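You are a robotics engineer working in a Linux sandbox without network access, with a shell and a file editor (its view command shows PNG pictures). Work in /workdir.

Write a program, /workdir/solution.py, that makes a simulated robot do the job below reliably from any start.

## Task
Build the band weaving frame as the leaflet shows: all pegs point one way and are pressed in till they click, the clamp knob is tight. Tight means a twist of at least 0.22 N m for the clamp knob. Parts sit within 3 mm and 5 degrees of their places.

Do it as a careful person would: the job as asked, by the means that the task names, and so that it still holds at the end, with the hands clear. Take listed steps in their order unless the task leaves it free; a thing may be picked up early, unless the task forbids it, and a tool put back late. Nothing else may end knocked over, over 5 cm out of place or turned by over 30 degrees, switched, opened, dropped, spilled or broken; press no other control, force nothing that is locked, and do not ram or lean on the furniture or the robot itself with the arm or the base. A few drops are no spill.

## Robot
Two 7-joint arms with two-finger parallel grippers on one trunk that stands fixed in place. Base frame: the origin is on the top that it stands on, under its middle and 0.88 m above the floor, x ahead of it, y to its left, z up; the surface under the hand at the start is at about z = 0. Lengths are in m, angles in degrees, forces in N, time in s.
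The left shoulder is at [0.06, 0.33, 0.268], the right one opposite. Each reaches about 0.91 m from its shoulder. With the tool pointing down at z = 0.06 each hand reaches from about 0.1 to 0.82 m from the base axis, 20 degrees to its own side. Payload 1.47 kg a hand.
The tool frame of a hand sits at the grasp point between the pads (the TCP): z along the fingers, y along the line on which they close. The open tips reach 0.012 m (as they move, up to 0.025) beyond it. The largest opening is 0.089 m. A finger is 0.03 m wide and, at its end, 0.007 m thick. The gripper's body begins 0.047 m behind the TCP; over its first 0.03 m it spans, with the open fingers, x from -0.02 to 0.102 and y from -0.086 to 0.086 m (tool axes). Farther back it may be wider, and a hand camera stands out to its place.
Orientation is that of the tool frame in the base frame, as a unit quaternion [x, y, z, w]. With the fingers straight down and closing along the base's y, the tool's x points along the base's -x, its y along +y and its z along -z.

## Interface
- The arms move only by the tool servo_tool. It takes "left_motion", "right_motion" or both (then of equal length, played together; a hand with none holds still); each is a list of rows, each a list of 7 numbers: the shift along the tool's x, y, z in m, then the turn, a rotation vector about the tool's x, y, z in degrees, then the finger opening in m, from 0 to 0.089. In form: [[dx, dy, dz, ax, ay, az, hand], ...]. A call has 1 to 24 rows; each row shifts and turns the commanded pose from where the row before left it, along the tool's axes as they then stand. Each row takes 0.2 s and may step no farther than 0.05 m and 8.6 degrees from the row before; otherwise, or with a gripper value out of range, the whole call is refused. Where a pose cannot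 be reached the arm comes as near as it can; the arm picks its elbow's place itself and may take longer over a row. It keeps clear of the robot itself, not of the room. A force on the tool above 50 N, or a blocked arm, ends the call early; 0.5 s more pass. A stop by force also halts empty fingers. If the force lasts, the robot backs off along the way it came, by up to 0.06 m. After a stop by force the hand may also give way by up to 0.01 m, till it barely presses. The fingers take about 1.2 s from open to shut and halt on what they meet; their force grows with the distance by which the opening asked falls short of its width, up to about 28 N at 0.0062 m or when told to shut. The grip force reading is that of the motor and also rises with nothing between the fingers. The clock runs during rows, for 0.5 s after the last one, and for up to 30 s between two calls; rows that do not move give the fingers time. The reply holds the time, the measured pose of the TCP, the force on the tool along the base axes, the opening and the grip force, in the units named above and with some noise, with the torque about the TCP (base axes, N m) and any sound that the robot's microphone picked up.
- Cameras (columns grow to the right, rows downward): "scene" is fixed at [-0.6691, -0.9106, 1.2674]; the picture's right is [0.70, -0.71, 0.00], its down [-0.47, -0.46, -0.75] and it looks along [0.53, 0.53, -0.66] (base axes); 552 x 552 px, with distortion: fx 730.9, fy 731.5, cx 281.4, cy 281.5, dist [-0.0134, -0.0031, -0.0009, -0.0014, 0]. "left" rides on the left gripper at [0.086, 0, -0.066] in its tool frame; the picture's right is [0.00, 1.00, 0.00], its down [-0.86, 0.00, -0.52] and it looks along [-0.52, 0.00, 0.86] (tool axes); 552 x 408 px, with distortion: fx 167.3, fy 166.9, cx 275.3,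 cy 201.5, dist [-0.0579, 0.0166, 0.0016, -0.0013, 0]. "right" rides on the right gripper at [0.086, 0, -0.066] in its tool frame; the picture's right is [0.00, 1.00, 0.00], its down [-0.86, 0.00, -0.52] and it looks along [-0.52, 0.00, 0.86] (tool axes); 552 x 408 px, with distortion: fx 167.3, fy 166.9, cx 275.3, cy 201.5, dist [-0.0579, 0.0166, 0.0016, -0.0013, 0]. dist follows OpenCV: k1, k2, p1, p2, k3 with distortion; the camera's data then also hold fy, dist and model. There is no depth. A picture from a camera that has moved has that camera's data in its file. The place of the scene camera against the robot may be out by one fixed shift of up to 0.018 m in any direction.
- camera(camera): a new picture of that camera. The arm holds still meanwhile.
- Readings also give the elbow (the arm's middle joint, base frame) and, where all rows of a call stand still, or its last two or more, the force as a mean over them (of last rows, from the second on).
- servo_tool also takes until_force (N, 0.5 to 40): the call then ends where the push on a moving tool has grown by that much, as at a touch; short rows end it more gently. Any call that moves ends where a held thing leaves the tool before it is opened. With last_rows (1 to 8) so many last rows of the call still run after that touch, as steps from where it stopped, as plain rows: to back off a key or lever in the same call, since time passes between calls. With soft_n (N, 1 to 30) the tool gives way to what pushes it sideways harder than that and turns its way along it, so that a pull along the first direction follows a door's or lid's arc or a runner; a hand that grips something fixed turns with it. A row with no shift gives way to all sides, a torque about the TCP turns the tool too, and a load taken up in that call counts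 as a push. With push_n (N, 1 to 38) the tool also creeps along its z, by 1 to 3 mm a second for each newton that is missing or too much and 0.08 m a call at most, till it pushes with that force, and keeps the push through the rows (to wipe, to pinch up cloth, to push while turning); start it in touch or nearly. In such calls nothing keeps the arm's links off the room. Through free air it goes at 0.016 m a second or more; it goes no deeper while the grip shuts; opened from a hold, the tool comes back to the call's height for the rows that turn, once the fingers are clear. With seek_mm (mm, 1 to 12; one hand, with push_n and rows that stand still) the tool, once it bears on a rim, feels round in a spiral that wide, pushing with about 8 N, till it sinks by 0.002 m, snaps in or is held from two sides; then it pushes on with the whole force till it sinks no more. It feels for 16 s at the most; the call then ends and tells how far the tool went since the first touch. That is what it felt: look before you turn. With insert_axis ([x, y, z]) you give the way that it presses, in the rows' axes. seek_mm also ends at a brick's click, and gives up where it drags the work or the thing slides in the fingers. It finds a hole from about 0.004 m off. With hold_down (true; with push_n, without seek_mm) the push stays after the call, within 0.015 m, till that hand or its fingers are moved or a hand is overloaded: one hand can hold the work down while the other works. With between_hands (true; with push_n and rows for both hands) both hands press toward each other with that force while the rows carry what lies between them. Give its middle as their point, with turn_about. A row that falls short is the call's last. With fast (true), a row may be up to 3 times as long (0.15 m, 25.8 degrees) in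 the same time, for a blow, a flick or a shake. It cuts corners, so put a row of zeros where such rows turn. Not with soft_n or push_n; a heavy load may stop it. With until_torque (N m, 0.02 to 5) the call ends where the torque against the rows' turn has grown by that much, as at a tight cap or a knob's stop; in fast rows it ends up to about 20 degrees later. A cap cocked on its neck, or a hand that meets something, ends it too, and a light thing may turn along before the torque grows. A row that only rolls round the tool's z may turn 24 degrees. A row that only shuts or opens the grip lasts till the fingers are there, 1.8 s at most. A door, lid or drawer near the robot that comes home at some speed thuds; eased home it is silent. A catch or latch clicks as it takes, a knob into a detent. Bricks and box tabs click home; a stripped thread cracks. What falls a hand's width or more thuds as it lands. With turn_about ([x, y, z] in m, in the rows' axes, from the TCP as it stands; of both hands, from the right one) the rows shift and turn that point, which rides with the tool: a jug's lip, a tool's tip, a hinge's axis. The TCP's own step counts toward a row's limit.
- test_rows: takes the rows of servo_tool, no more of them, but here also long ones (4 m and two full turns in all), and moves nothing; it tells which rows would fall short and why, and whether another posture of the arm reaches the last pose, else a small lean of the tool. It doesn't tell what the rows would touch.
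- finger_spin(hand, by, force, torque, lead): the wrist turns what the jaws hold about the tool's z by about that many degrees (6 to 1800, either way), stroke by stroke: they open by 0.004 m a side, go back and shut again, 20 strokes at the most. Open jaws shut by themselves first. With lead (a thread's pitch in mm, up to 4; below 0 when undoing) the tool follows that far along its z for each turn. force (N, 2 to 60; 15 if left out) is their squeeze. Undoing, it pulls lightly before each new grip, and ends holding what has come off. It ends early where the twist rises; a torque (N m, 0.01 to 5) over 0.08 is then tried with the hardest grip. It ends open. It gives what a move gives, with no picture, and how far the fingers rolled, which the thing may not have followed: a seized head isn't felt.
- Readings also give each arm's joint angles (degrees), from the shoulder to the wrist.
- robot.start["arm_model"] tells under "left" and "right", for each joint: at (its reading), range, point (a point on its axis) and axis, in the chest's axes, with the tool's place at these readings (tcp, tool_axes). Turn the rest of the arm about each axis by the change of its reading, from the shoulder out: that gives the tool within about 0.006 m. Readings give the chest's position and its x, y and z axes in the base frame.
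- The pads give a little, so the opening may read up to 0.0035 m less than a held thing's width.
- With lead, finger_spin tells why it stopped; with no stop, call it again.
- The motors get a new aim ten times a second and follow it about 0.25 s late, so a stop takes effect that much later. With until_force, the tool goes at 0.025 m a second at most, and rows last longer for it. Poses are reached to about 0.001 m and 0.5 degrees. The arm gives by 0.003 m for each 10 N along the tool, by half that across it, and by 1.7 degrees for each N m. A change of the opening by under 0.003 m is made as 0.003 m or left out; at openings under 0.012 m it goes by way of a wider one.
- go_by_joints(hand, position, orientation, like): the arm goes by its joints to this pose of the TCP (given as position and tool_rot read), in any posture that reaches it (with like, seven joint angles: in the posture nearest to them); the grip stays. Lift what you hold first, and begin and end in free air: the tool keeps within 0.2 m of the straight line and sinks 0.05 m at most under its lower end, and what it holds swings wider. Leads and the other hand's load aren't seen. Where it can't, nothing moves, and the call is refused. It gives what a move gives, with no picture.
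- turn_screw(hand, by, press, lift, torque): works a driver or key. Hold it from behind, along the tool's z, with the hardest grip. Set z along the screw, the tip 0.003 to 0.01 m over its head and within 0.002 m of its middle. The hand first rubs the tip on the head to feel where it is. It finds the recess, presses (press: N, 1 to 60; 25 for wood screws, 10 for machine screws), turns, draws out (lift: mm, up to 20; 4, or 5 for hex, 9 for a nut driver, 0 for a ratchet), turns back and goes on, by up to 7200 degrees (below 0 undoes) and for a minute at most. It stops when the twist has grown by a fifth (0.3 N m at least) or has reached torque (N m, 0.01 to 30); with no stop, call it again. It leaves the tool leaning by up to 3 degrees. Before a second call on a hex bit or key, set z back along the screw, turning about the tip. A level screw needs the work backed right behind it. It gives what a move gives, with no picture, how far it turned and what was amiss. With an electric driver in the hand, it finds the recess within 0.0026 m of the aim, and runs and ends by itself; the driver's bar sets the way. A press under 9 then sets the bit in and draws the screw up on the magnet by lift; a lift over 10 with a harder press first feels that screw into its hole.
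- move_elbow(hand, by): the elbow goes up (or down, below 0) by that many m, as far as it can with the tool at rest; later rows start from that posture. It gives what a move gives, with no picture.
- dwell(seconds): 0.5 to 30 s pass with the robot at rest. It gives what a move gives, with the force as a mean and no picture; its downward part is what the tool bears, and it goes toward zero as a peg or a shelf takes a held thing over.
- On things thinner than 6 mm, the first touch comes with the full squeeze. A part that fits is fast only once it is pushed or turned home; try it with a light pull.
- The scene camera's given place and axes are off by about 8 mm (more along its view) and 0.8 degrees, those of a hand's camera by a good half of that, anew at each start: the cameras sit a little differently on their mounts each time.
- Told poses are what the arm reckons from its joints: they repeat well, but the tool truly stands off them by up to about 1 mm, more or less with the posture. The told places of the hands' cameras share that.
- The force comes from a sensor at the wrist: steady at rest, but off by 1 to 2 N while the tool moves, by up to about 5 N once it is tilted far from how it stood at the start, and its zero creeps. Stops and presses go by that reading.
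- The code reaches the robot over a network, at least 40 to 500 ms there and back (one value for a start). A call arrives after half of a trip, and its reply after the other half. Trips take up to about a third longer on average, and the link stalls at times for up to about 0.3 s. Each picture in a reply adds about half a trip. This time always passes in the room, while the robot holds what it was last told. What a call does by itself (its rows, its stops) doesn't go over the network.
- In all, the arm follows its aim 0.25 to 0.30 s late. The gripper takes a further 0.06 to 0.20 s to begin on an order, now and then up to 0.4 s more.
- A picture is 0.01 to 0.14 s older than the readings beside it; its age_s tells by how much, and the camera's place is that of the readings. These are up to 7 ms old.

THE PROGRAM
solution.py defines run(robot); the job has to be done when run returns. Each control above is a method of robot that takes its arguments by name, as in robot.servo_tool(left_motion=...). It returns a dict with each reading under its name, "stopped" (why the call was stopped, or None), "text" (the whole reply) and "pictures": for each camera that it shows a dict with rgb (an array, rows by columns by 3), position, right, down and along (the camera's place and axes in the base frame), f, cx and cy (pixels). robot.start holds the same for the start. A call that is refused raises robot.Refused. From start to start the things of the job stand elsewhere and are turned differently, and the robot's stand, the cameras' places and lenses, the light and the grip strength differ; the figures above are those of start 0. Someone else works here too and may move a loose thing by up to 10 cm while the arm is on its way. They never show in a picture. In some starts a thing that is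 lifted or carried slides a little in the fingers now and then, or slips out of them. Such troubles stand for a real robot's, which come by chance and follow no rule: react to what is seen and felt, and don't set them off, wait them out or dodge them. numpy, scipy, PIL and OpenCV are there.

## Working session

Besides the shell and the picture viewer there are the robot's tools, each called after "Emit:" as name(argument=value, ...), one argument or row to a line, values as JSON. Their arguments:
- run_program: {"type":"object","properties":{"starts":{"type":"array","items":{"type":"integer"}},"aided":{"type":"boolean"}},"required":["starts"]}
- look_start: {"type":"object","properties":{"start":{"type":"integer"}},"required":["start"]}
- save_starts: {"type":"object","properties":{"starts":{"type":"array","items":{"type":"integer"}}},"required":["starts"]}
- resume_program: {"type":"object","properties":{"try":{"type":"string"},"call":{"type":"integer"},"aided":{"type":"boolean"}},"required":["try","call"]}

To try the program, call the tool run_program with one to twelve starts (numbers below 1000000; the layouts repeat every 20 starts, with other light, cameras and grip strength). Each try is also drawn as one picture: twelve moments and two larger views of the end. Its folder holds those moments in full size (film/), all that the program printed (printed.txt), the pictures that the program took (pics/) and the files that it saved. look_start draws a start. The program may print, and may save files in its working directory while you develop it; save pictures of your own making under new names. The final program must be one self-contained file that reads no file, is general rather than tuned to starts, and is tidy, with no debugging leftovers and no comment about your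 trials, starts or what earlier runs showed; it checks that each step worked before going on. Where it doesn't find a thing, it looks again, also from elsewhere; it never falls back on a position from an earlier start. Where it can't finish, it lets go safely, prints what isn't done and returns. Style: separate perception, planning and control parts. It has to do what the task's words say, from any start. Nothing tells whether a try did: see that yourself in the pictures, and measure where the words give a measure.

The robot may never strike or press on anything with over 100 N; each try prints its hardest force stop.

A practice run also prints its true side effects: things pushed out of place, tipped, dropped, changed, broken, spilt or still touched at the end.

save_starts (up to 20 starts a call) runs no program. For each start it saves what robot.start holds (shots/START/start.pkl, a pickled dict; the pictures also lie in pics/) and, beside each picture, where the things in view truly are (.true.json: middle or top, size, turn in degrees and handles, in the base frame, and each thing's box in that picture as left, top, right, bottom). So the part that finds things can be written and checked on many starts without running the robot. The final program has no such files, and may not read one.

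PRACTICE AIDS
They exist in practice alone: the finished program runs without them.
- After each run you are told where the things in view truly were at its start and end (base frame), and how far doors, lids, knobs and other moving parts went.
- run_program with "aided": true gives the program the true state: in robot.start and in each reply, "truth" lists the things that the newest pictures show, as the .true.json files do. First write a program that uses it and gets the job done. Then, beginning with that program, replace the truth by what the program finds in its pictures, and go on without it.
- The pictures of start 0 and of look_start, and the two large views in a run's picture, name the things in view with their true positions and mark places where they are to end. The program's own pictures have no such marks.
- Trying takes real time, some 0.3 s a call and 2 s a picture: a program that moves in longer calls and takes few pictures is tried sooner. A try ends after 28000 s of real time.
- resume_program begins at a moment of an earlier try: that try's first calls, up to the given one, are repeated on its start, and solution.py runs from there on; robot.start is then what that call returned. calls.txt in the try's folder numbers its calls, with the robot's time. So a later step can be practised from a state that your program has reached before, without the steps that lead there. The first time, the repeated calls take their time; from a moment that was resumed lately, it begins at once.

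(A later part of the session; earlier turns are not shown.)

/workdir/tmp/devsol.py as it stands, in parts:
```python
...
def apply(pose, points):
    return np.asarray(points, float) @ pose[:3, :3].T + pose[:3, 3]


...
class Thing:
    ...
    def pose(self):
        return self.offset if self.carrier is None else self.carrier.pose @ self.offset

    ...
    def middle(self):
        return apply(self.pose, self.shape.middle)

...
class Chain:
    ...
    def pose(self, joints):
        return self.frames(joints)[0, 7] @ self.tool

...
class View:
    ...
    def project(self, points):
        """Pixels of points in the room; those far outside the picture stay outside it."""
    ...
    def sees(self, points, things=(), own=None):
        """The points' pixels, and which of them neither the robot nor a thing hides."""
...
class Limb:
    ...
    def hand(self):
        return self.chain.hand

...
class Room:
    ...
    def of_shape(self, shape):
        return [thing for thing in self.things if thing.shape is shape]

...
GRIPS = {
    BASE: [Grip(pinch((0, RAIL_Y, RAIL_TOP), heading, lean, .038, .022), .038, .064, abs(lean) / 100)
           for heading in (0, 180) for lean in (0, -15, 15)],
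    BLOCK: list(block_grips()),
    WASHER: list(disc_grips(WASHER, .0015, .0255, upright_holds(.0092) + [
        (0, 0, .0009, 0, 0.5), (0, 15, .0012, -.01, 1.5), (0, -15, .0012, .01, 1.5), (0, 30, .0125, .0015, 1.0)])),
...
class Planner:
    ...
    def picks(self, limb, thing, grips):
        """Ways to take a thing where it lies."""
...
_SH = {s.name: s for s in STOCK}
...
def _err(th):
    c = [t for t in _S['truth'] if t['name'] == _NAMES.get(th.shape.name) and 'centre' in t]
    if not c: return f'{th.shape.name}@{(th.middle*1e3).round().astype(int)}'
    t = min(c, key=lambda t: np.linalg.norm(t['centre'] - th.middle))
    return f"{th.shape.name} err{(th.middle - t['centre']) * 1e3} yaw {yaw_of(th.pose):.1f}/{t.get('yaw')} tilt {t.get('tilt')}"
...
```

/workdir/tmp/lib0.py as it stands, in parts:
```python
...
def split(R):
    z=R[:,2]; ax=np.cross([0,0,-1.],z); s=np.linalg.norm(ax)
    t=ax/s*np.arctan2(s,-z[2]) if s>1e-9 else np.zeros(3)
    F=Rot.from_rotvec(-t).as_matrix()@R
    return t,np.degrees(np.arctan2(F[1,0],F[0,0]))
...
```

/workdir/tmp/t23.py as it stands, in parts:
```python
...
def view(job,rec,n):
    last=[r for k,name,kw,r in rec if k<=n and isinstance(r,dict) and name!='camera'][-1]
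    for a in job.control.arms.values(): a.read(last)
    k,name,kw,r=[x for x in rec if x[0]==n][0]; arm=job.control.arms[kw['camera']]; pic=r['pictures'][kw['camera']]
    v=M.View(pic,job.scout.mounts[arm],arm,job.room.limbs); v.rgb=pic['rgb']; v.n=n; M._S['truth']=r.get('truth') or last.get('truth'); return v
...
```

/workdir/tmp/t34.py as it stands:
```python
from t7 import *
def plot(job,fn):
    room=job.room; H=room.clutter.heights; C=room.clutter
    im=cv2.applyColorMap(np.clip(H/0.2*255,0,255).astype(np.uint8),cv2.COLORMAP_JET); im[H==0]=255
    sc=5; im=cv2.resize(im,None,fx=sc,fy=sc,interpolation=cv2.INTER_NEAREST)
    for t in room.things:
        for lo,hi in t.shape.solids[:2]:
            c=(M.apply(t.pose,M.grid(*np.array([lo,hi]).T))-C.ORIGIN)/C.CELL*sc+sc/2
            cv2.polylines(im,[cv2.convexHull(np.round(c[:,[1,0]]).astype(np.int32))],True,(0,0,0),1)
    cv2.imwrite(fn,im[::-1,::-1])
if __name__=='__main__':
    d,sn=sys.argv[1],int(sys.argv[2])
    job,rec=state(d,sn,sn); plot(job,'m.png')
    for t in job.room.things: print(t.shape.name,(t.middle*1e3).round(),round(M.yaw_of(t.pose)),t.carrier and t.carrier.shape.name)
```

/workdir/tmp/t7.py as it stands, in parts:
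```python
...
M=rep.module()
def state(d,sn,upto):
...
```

```bash
cd /workdir/tmp && cat > t42.py <<'EOF'
from t34 import *
ims=[]
for a in sys.argv[1:]:
    d,sn,name=a.split(':'); sn=int(sn); job,rec=state(d,sn,sn); th=job.room.of_shape(M._SH[name])[0]
    print(d,M._err(th),(th.middle*1e3).round(),'up in part',th.pose[2,:3].round(2).tolist())
    P=job.planner; G=M.GRIPS[th.shape]
    print('   picks',[(l.hand[0],G.index(c.grip),round(float(c.cost),1)) for l in job.room.limbs.values() for c in P.picks(l,th,G)][:14])
    best=None
    for n,nm,kw,r in rec:
        if nm=='camera' and sn-70<n<=sn:
            from t23 import view
            v=view(job,rec,n); px,seen=v.sees(th.middle[None]); w=seen[0]/np.linalg.norm(v.eye-th.middle)*(np.abs(px[0]-(276,180))<(200,140)).all()
            if best is None or w>best[0]: best=(w,v,px[0])
    w,v,c=best; x0,y0=np.clip(c.astype(int)-100,0,(352,208)); im=cv2.resize(np.ascontiguousarray(v.rgb[y0:y0+200,x0:x0+200,::-1]),None,fx=1.8,fy=1.8,interpolation=cv2.INTER_CUBIC)
    for u in v.project(M.apply(th.pose,th.shape.edges[::2,:3])): cv2.circle(im,tuple(((u-(x0,y0))*1.8).astype(int)),1,(0,0,255),-1)
    ims.append(im)
while len(ims)%3: ims.append(ims[0]*0)
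cv2.imwrite('m.jpg',np.vstack([np.hstack(ims[k:k+3]) for k in range(0,len(ims),3)]))
EOF
grep "STEP the washer" ../runs/036_start66/log.txt | awk '{printf $1" "}'; python3 t42.py "036_start62:237:short post" "036_start64:178:short post" "036_start63:467:tension block" "036_start68:581:tension block" "036_start66:982:washer" "036_start67:853:clamp knob"
```

```text
723 792 850 916 982 1025 036_start62 short post@[119 -59  10] [119. -59.  10.] up in part [0.0, 1.0, 0.0]
   picks [('r', 37, 2.1), ('r', 35, 2.4)]
036_start64 short post err[0.1 0.9 0.3] yaw 14.0/14.0 tilt 0 [198. -70.  10.] up in part [-0.0, -1.0, 0.0]
   picks []
036_start63 tension block err[-0.3  0.7  0.3] yaw 5.5/6.0 tilt 180 [391. 152.  19.] up in part [-0.0, -0.0, -1.0]
   picks []
036_start68 tension block err[ 0.   1.3 -0.2] yaw -33.4/130.0 tilt 90 [317. 340.  26.] up in part [1.0, -0.0, 0.0]
   picks []
036_start66 washer err[-0.6  0.  -0.5] yaw 1.8/-107.0 tilt 180 [427. -88.   2.] up in part [-0.0, -0.0, 1.0]
   picks []
036_start67 clamp knob@[152 155  10] [152. 155.  10.] up in part [-0.0, -0.0, -1.0]
   picks [('l', 6, 0.4), ('l', 6, 0.8), ('l', 6, 1.0), ('l', 6, 1.8), ('r', 6, 0.7), ('r', 6, 0.9), ('r', 6, 1.7), ('r', 6, 2.2)]
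```

View /workdir/tmp/m.jpg

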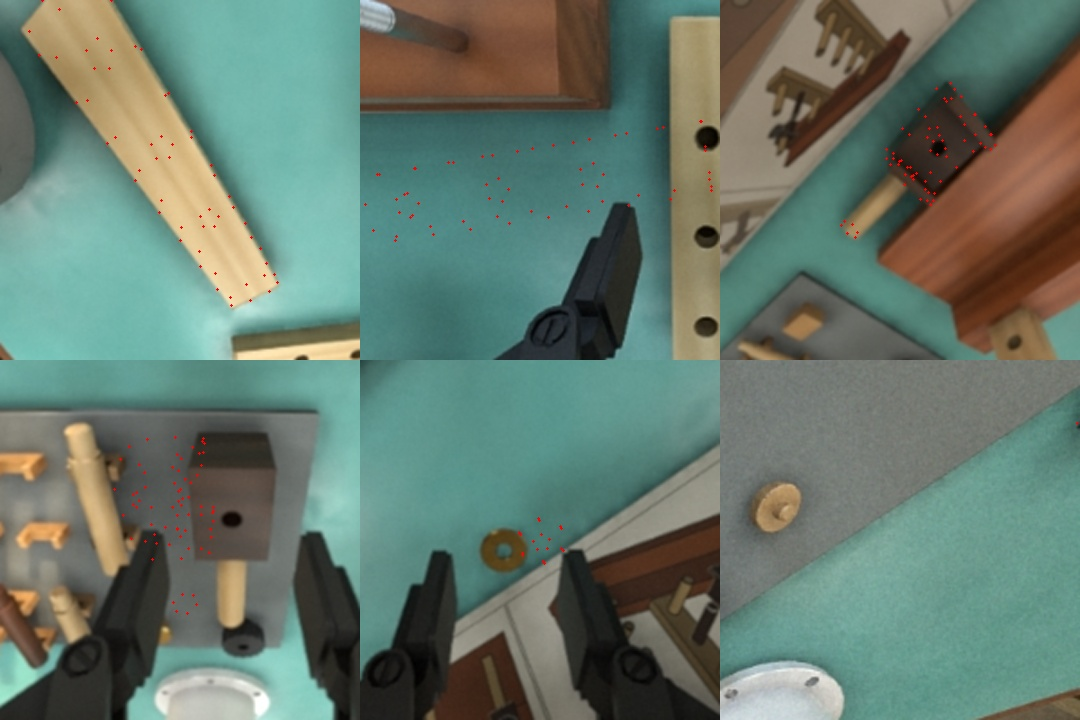

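```bash
cd /workdir; wc -l src/*.py; cat src/00_head.py src/10_geometry.py src/20_parts.py
```

```text
    23 src/00_head.py
   115 src/10_geometry.py
   234 src/20_parts.py
   166 src/30_body.py
   516 src/40_perception.py
   338 src/50_planning.py
   372 src/55_handling.py
   197 src/60_control.py
   208 src/65_scout.py
   327 src/68_fitter.py
   115 src/70_job.py
  2611 total
"""Builds the band weaving frame in the leaflet's order.

Sections: geometry, the parts, the robot's body, perception, planning, control, the job.
Poses are 4 x 4 matrices in the robot's base frame, lengths in m, angles in degrees.
"""
from contextlib import contextmanager, suppress
from dataclasses import dataclass, field, replace
from functools import partial
from itertools import islice, product, zip_longest

import cv2
import numpy as np
from scipy import ndimage
from scipy.sparse.csgraph import dijkstra
from scipy.spatial.transform import Rotation


class Trouble(Exception):
    """A step did not work out; the text says what was seen or felt."""


class NoWay(Trouble):
    """An arm finds no way to a posture, and stands in free air."""


# ======================================================================================
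# Geometry
# ======================================================================================

UP = np.array([0.0, 0.0, 1.0])


def shift(*offset):
    pose = np.eye(4)
    pose[:3, 3] = np.ravel(offset)
    return pose


def spin(rotation_vector):
    """The pose that turns by a rotation vector given in radians."""
    pose = np.eye(4)
    pose[:3, :3] = cv2.Rodrigues(np.array(rotation_vector, float))[0]
    return pose


def turn(axis, degrees):
    return spin(np.radians(degrees) * np.eye(3)['xyz'.index(axis)])


def flat(x, y, z, yaw):
    return shift(x, y, z) @ turn('z', yaw)


def aim(heading, lean=0.0):
    """A hand that points down, its camera toward heading, its wrist leaning that way."""
    return turn('z', heading) @ turn('y', lean) @ turn('x', 180)


def inverse(pose):
    back = np.eye(4)
    back[:3, :3] = pose[:3, :3].T
    back[:3, 3] = -pose[:3, :3].T @ pose[:3, 3]
    return back


def apply(pose, points):
    return np.asarray(points, float) @ pose[:3, :3].T + pose[:3, 3]


def place_of(pose):
    return pose[:3, 3].copy()


def placed(pose, point):
    """The same orientation at another place."""
    return shift(point - pose[:3, 3]) @ pose


def heading_of(vector):
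    return float(np.degrees(np.arctan2(vector[1], vector[0])))


def yaw_of(pose):
    return heading_of(pose[:3, 0])


def wrap(degrees):
    return (degrees + 180.0) % 360.0 - 180.0


def unit(vectors):
    return vectors / (np.linalg.norm(vectors, axis=-1, keepdims=True) + 1e-12)


def turn_between(a, b):
    """The rotation vector in radians, along a's axes, that takes pose a to pose b."""
    return Rotation.from_matrix(a[:3, :3].T @ b[:3, :3]).as_rotvec()


def angle_between(a, b):
    return float(np.degrees(np.linalg.norm(turn_between(a, b))))


def gap_between(a, b):
    return float(np.linalg.norm(a[:3, 3] - b[:3, 3]))


def blend(a, b, share):
    return placed(a @ spin(turn_between(a, b) * share), a[:3, 3] + (b[:3, 3] - a[:3, 3]) * share)


def grid(*axes):
    return np.array(list(product(*axes)), float)


def spaced(low, high, step):
    return np.linspace(low, high, max(2, int(np.ceil((high - low) / step)) + 1))


def box_distance(points, low, high):
    """Signed distance of points from an upright box."""
    out = np.maximum(low - points, points - high)
    return np.linalg.norm(np.maximum(out, 0), axis=-1) + np.minimum(out.max(-1), 0)


def box_passage(points, rays, low, high):
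    """Where each ray enters and leaves an upright box, in lengths of the ray."""
    rays = np.where(abs(rays) < 1e-9, 1e-9, rays)
    a, b = (low - points) / rays, (high - points) / rays
    return np.minimum(a, b).max(-1), np.maximum(a, b).min(-1)


def ball_passage(points, rays, radius):
    """The same for a ball about the origin; a ray that misses enters and leaves at once."""
    square = (rays * rays).sum(-1) + 1e-15
    nearest = -(points * rays).sum(-1) / square
    half = np.sqrt(np.maximum(nearest ** 2 - ((points * points).sum(-1) - radius ** 2) / square, 0))
    return nearest - half, nearest + half


# ======================================================================================
# The parts. Each has its axes as in the built frame: x along the rail from the stud to
# the tall post, y from the pegs' heads to the posts, z up.
# ======================================================================================

RAIL_Y, RAIL_TOP, PLATE_TOP = 0.042, 0.0615, 0.0215
STUD_X, STUD_TOP = -0.125, 0.106
MORTISE_X = {'short post': -0.02, 'tall post': 0.115}
MORTISE_DEPTH = 0.032
POST_LENGTH = {'short post': 0.18, 'tall post': 0.215}
HOLES = {'short post': (0.058, 0.108, 0.158), 'tall post': (0.055, 0.101, 0.147, 0.193)}
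POST_FACE = 0.01
PEG_END, TENON = 0.047, 0.014
BLOCK_HEIGHT, WASHER_HEIGHT, KNOB_HEIGHT = 0.024, 0.003, 0.02
THREAD, PITCH = 0.0065, 0.0011
TRAY_TOP = 0.008
CRADLES = [(-0.116 + 0.046 * k, y, 0.0245) for y, count in ((0.06, 4), (-0.06, 3))
           for k in range(count)]
CHEEKS = (-0.03, 0.02)
BLOCK_REST, WASHER_STAND, KNOB_REST = (0.0944, 0.0755, 0.026), (0.0345, -0.0695, 0.017), (0.1045, -0.0695, TRAY_TOP)
SQUARE = ((-1, -1), (1, -1), (1, 1), (-1, 1))


def line(a, b, step=0.008):
    """Points along a straight edge, each with the edge's direction."""
    a, b = np.array(a, float), np.array(b, float)
    count = int(np.clip(np.linalg.norm(b - a) / step, 3, 16))
    share = (np.arange(count)[:, None] + 1) / (count + 1)
    return np.hstack([a + share * (b - a), np.tile(unit(b - a), (count, 1))])


def outline(corners):
    return np.vstack([line(a, b) for a, b in zip(corners, corners[1:] + corners[:1])])


def ring(centre, axis, radius, count=12):
    first = unit(np.cross(axis, (0.3, 0.5, 0.8)))
    second = np.cross(axis, first)
    angle = np.arange(count)[:, None] * 2 * np.pi / count
    return np.hstack([centre + radius * (np.cos(angle) * first + np.sin(angle) * second),
                      np.cos(angle) * second - np.sin(angle) * first])


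def prism(profile, half_length):
    """The edges of a (y, z) profile drawn out along x."""
    ends = [outline([(x, y, z) for y, z in profile]) for x in (-half_length, half_length)]
    return np.vstack(ends + [line((-half_length, y, z), (half_length, y, z)) for y, z in profile])


def slab(half_length, y0, y1, z0, z1):
    return prism([(y0, z0), (y1, z0), (y1, z1), (y0, z1)], half_length)


class Shape:
    """A part's solid boxes (low, high) and rods (start, end, radius), and how it looks.

    The skin lists colours, each with points inside the part that show it. The rests are the
    turns in which the part can lie, the right way up first; a part that is too far over for a
    hand to right it at once is first laid down half way.
    """

    def __init__(self, name, skin, boxes=(), rods=(), edges=(), holes=(), rests=(np.eye(4),), half_way=()):
        self.name, self.skin = name, skin
        self.rests, self.chosen_rests = [*rests, *half_way], [rests[0], *half_way]
        self.boxes = [np.array(box, float) for box in boxes]
        self.rods = [(np.array(a, float), np.array(b, float), radius) for a, b, radius in rods]
        rims = [ring(np.array(centre), axis, radius, 10) for centre, axis, radius in holes]
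        rims += [ring(end, unit(b - a), radius) for a, b, radius in self.rods for end in (a, b)]
        self.edges = np.vstack([*edges, *rims])
        self.solids = list(self.boxes)
        for a, b, radius in self.rods:
            girth = radius * (1 - abs(unit(b - a)))
            self.solids.append(np.array([np.minimum(a, b) - girth, np.maximum(a, b) + girth]))
        self.low, self.high = np.min(self.solids, (0, 1)), np.max(self.solids, (0, 1))
        self.middle, self.size = (self.low + self.high) / 2, np.linalg.norm(self.high - self.low)
        self.large = self.size > 0.25
        self.inner = np.vstack([points for _, points in skin])
        self.corners = np.vstack([grid(*solid.T) for solid in self.solids])
        balls = []
        for low, high in self.solids:
            radius = float(np.clip(min(high - low) / 2, 0.003, 0.011))
            centres = grid(*(spaced(lo + radius, hi - radius, 0.02) if hi - lo > 2.1 * radius
                             else [(lo + hi) / 2] for lo, hi in zip(low, high)))
            balls.append(np.c_[centres, np.full(len(centres), radius)])
        self.balls = np.vstack(balls)

    def lying(self, rest, x, y, yaw, floor=0.0):
        """The pose in that rest with the middle over (x, y) and the lowest point on the floor."""
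        pose = flat(x, y, 0, yaw) @ rest @ shift(-self.middle)
        return shift(0, 0, floor - apply(pose, self.corners)[:, 2].min()) @ pose

    def yaws(self, rest, step):
        """The turns about the upright that make a difference to the part in that rest."""
        return range(0, 1 if self in DISCS and abs(rest[2, 2]) > 0.5 else 360, step)

    def distance(self, points):
        return np.min([box_distance(points, *solid) for solid in self.solids], 0)

    def edges_from(self, eye):
        """The sharp edges, and the rods' sides as they show to an eye."""
        sides = []
        for a, b, radius in self.rods:
            axis = unit(b - a)
            toward = eye - a - axis * ((eye - a) @ axis)
            near = radius / max(np.linalg.norm(toward), 1e-9)
            if near < 0.9 and np.linalg.norm(b - a) > 0.005:
                for side in (-1, 1):
                    out = near * unit(toward) + side * np.sqrt(1 - near ** 2) * np.cross(axis, unit(toward))
                    sides.append(line(a + radius * out, b + radius * out))
        return np.vstack([self.edges, *sides])

    def hides(self, points, eye, margin):
        """Which points the part, grown by the margin, hides from an eye."""
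        rays = eye - points
        hidden = np.zeros(len(points), bool)
        for index, (low, high) in enumerate(self.solids):
            enter, leave = box_passage(points, rays, low - margin, high + margin)
            if index >= len(self.boxes):
                a, b, radius = self.rods[index - len(self.boxes)]
                across = 1 - abs(unit(b - a))
                first, last = ball_passage((points - a) * across, rays * across, radius + margin)
                enter, leave = np.maximum(enter, first), np.minimum(leave, last)
            hidden |= np.maximum(enter, 0) < np.minimum(leave, 1)
        return hidden


def post_shape(name):
    length = POST_LENGTH[name]
    return Shape(name, [('pale wood', grid((-.012, .012), [0], spaced(.006, length - .006, .02)))],
                 boxes=[((-.018, -POST_FACE, 0), (.018, POST_FACE, length))],
                 edges=[slab(.018, -POST_FACE, POST_FACE, 0, length)],
                 holes=[((0, -POST_FACE, z), (0, 1, 0), .0062) for z in HOLES[name]],
                 rests=[turn('x', -90) @ turn('z', roll) for roll in (0, 90, 180, 270)])


def peg_shape(name, colour):
    shoulder = (0, PEG_END - TENON, 0)
    return Shape(name, [(colour, grid((-.003, .003), spaced(-.043, .043, .013), [0]))],
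                 rods=[((0, -PEG_END, 0), shoulder, .008), (shoulder, (0, PEG_END, 0), .006)])


BASE = Shape(
    'base',
    [('red wood', np.vstack([grid(spaced(-.15, .15, .05), (-.055, -.02), [.012]),
                             grid((-.15, -.09, -.06, .02, .07, .15), (.032, .052), [.052])]))],
    boxes=[((-.16, -.065, 0), (.16, .065, PLATE_TOP)), ((-.16, .023, 0), (.16, .061, RAIL_TOP))],
    rods=[((STUD_X, RAIL_Y, RAIL_TOP), (STUD_X, RAIL_Y, STUD_TOP), .004)],
    edges=[prism([(-.065, 0), (.065, 0), (.065, PLATE_TOP), (.061, PLATE_TOP), (.061, RAIL_TOP),
                  (.023, RAIL_TOP), (.023, PLATE_TOP), (-.065, PLATE_TOP)], .16)]
    + [outline([(x + dx * .0184, RAIL_Y + dy * .0103, RAIL_TOP) for dx, dy in SQUARE])
       for x in MORTISE_X.values()])
POSTS = {name: post_shape(name) for name in POST_LENGTH}
PEGS = WARP_PEG, DARK_PEG = peg_shape('warp peg', 'pale wood'), peg_shape('dark peg', 'dark wood')
BLOCK = Shape(
    'tension block',
    [('dark wood', grid((-.012, 0, .012), (-.02, -.01, .01, .02), [.012])),
     ('pale wood', grid((-.003, .003), spaced(-.085, -.04, .015), [.012]))],
    boxes=[((-.018, -.0265, 0), (.018, .0265, BLOCK_HEIGHT)),
           ((-.018, -.0265, -.014), (.018, -.02, 0)), ((-.018, .02, -.014), (.018, .0265, 0))],
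    rods=[((0, -.0895, .012), (0, -.0265, .012), .008)],
    edges=[prism([(-.0265, -.014), (-.02, -.014), (-.02, 0), (.02, 0), (.02, -.014), (.0265, -.014),
                  (.0265, BLOCK_HEIGHT), (-.0265, BLOCK_HEIGHT)], .018)],
    holes=[((0, 0, z), UP, .0045) for z in (0, BLOCK_HEIGHT)],
    rests=[turn('y', roll) for roll in (0, 90, 180, 270)], half_way=[turn('x', -90)])
WASHER = Shape('washer', [('brass', ring(UP * .002, UP, .0085)[:, :3])],
               rods=[((0, 0, 0), (0, 0, WASHER_HEIGHT), .0128)], holes=[((0, 0, WASHER_HEIGHT), UP, .0045)],
               rests=[np.eye(4), turn('x', 90)])
KNOB = Shape('clamp knob', [('black', ring(UP * .014, UP, .0115)[:, :3])],
             rods=[((0, 0, .007), (0, 0, KNOB_HEIGHT), .0165), ((0, 0, 0), (0, 0, .007), .01)],
             holes=[((0, 0, z), UP, .004) for z in (0, KNOB_HEIGHT)],
             rests=[np.eye(4), turn('x', 180)], half_way=[turn('x', 90)])
DISCS = WASHER, KNOB
TRAY = Shape(
    'tray',
    [('grey', np.vstack([grid(spaced(-.1, .13, .046), (-.103, 0), [.006]),
                         grid((-.134, -.093, -.047, .055, .132), (-.08, -.04, .04, .1), [.006])])),
     ('pale wood', np.array([(x, y + dy, .018) for x, y, _ in CRADLES for dy in CHEEKS]))],
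    boxes=[((-.139, -.11, 0), (.139, .11, TRAY_TOP)),
           (np.add(BLOCK_REST, (-.022, -.012, -.018)), np.add(BLOCK_REST, (.022, .012, 0))),
           (np.add(WASHER_STAND, (-.007, -.007, -.009)), np.add(WASHER_STAND, (.007, .007, 0)))]
    + [((x - .013, y + dy - .003, TRAY_TOP), (x + .013, y + dy + .003, .023))
       for x, y, _ in CRADLES for dy in CHEEKS],
    edges=[outline([(x * .139, y * .11, TRAY_TOP) for x, y in SQUARE])])

# The leaflet's card leans back; its z runs up the card.
LEAFLET = Shape('leaflet', [('paper', np.vstack([grid(spaced(-.2, .2, .04), [0], [.007]),
                                                  grid((-.205, .205), [0], spaced(.02, .17, .03))]))],
                boxes=[((-.21, 0, 0), (.21, .001, .306))], rests=[turn('x', -30)],
                edges=[outline([(-.21, 0, 0), (.21, 0, 0), (.21, 0, .306), (-.21, 0, .306)])])

# Where each part belongs, from the base or, for a peg, from its post.
POST_SEAT = {name: shift(x, RAIL_Y, RAIL_TOP - MORTISE_DEPTH) for name, x in MORTISE_X.items()}
BLOCK_SEAT = shift(STUD_X, RAIL_Y, RAIL_TOP)
WASHER_SEAT = BLOCK_SEAT @ shift(0, 0, BLOCK_HEIGHT)
KNOB_SEAT = WASHER_SEAT @ shift(0, 0, WASHER_HEIGHT)


def peg_seat(height):
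    return shift(0, TENON - POST_FACE - PEG_END, height)


@dataclass(eq=False)
class Thing:
    """A thing in the room; one that rides on a carrier has its pose from that."""
    shape: Shape
    offset: np.ndarray
    carrier: object = None

    @property
    def pose(self):
        return self.offset if self.carrier is None else self.carrier.pose @ self.offset

    def put(self, pose, carrier=None):
        self.carrier = carrier
        self.offset = pose if carrier is None else inverse(carrier.pose) @ pose

    @contextmanager
    def supposed_at(self, pose):
        was = self.offset, self.carrier
        self.put(pose)
        try:
            yield
        finally:
            self.offset, self.carrier = was

    @property
    def middle(self):
        return apply(self.pose, self.shape.middle)

    def rides_on(self, other):
        """Whether it is the other, or moves with it."""
        return self is other or isinstance(self.carrier, Thing) and self.carrier.rides_on(other)
```

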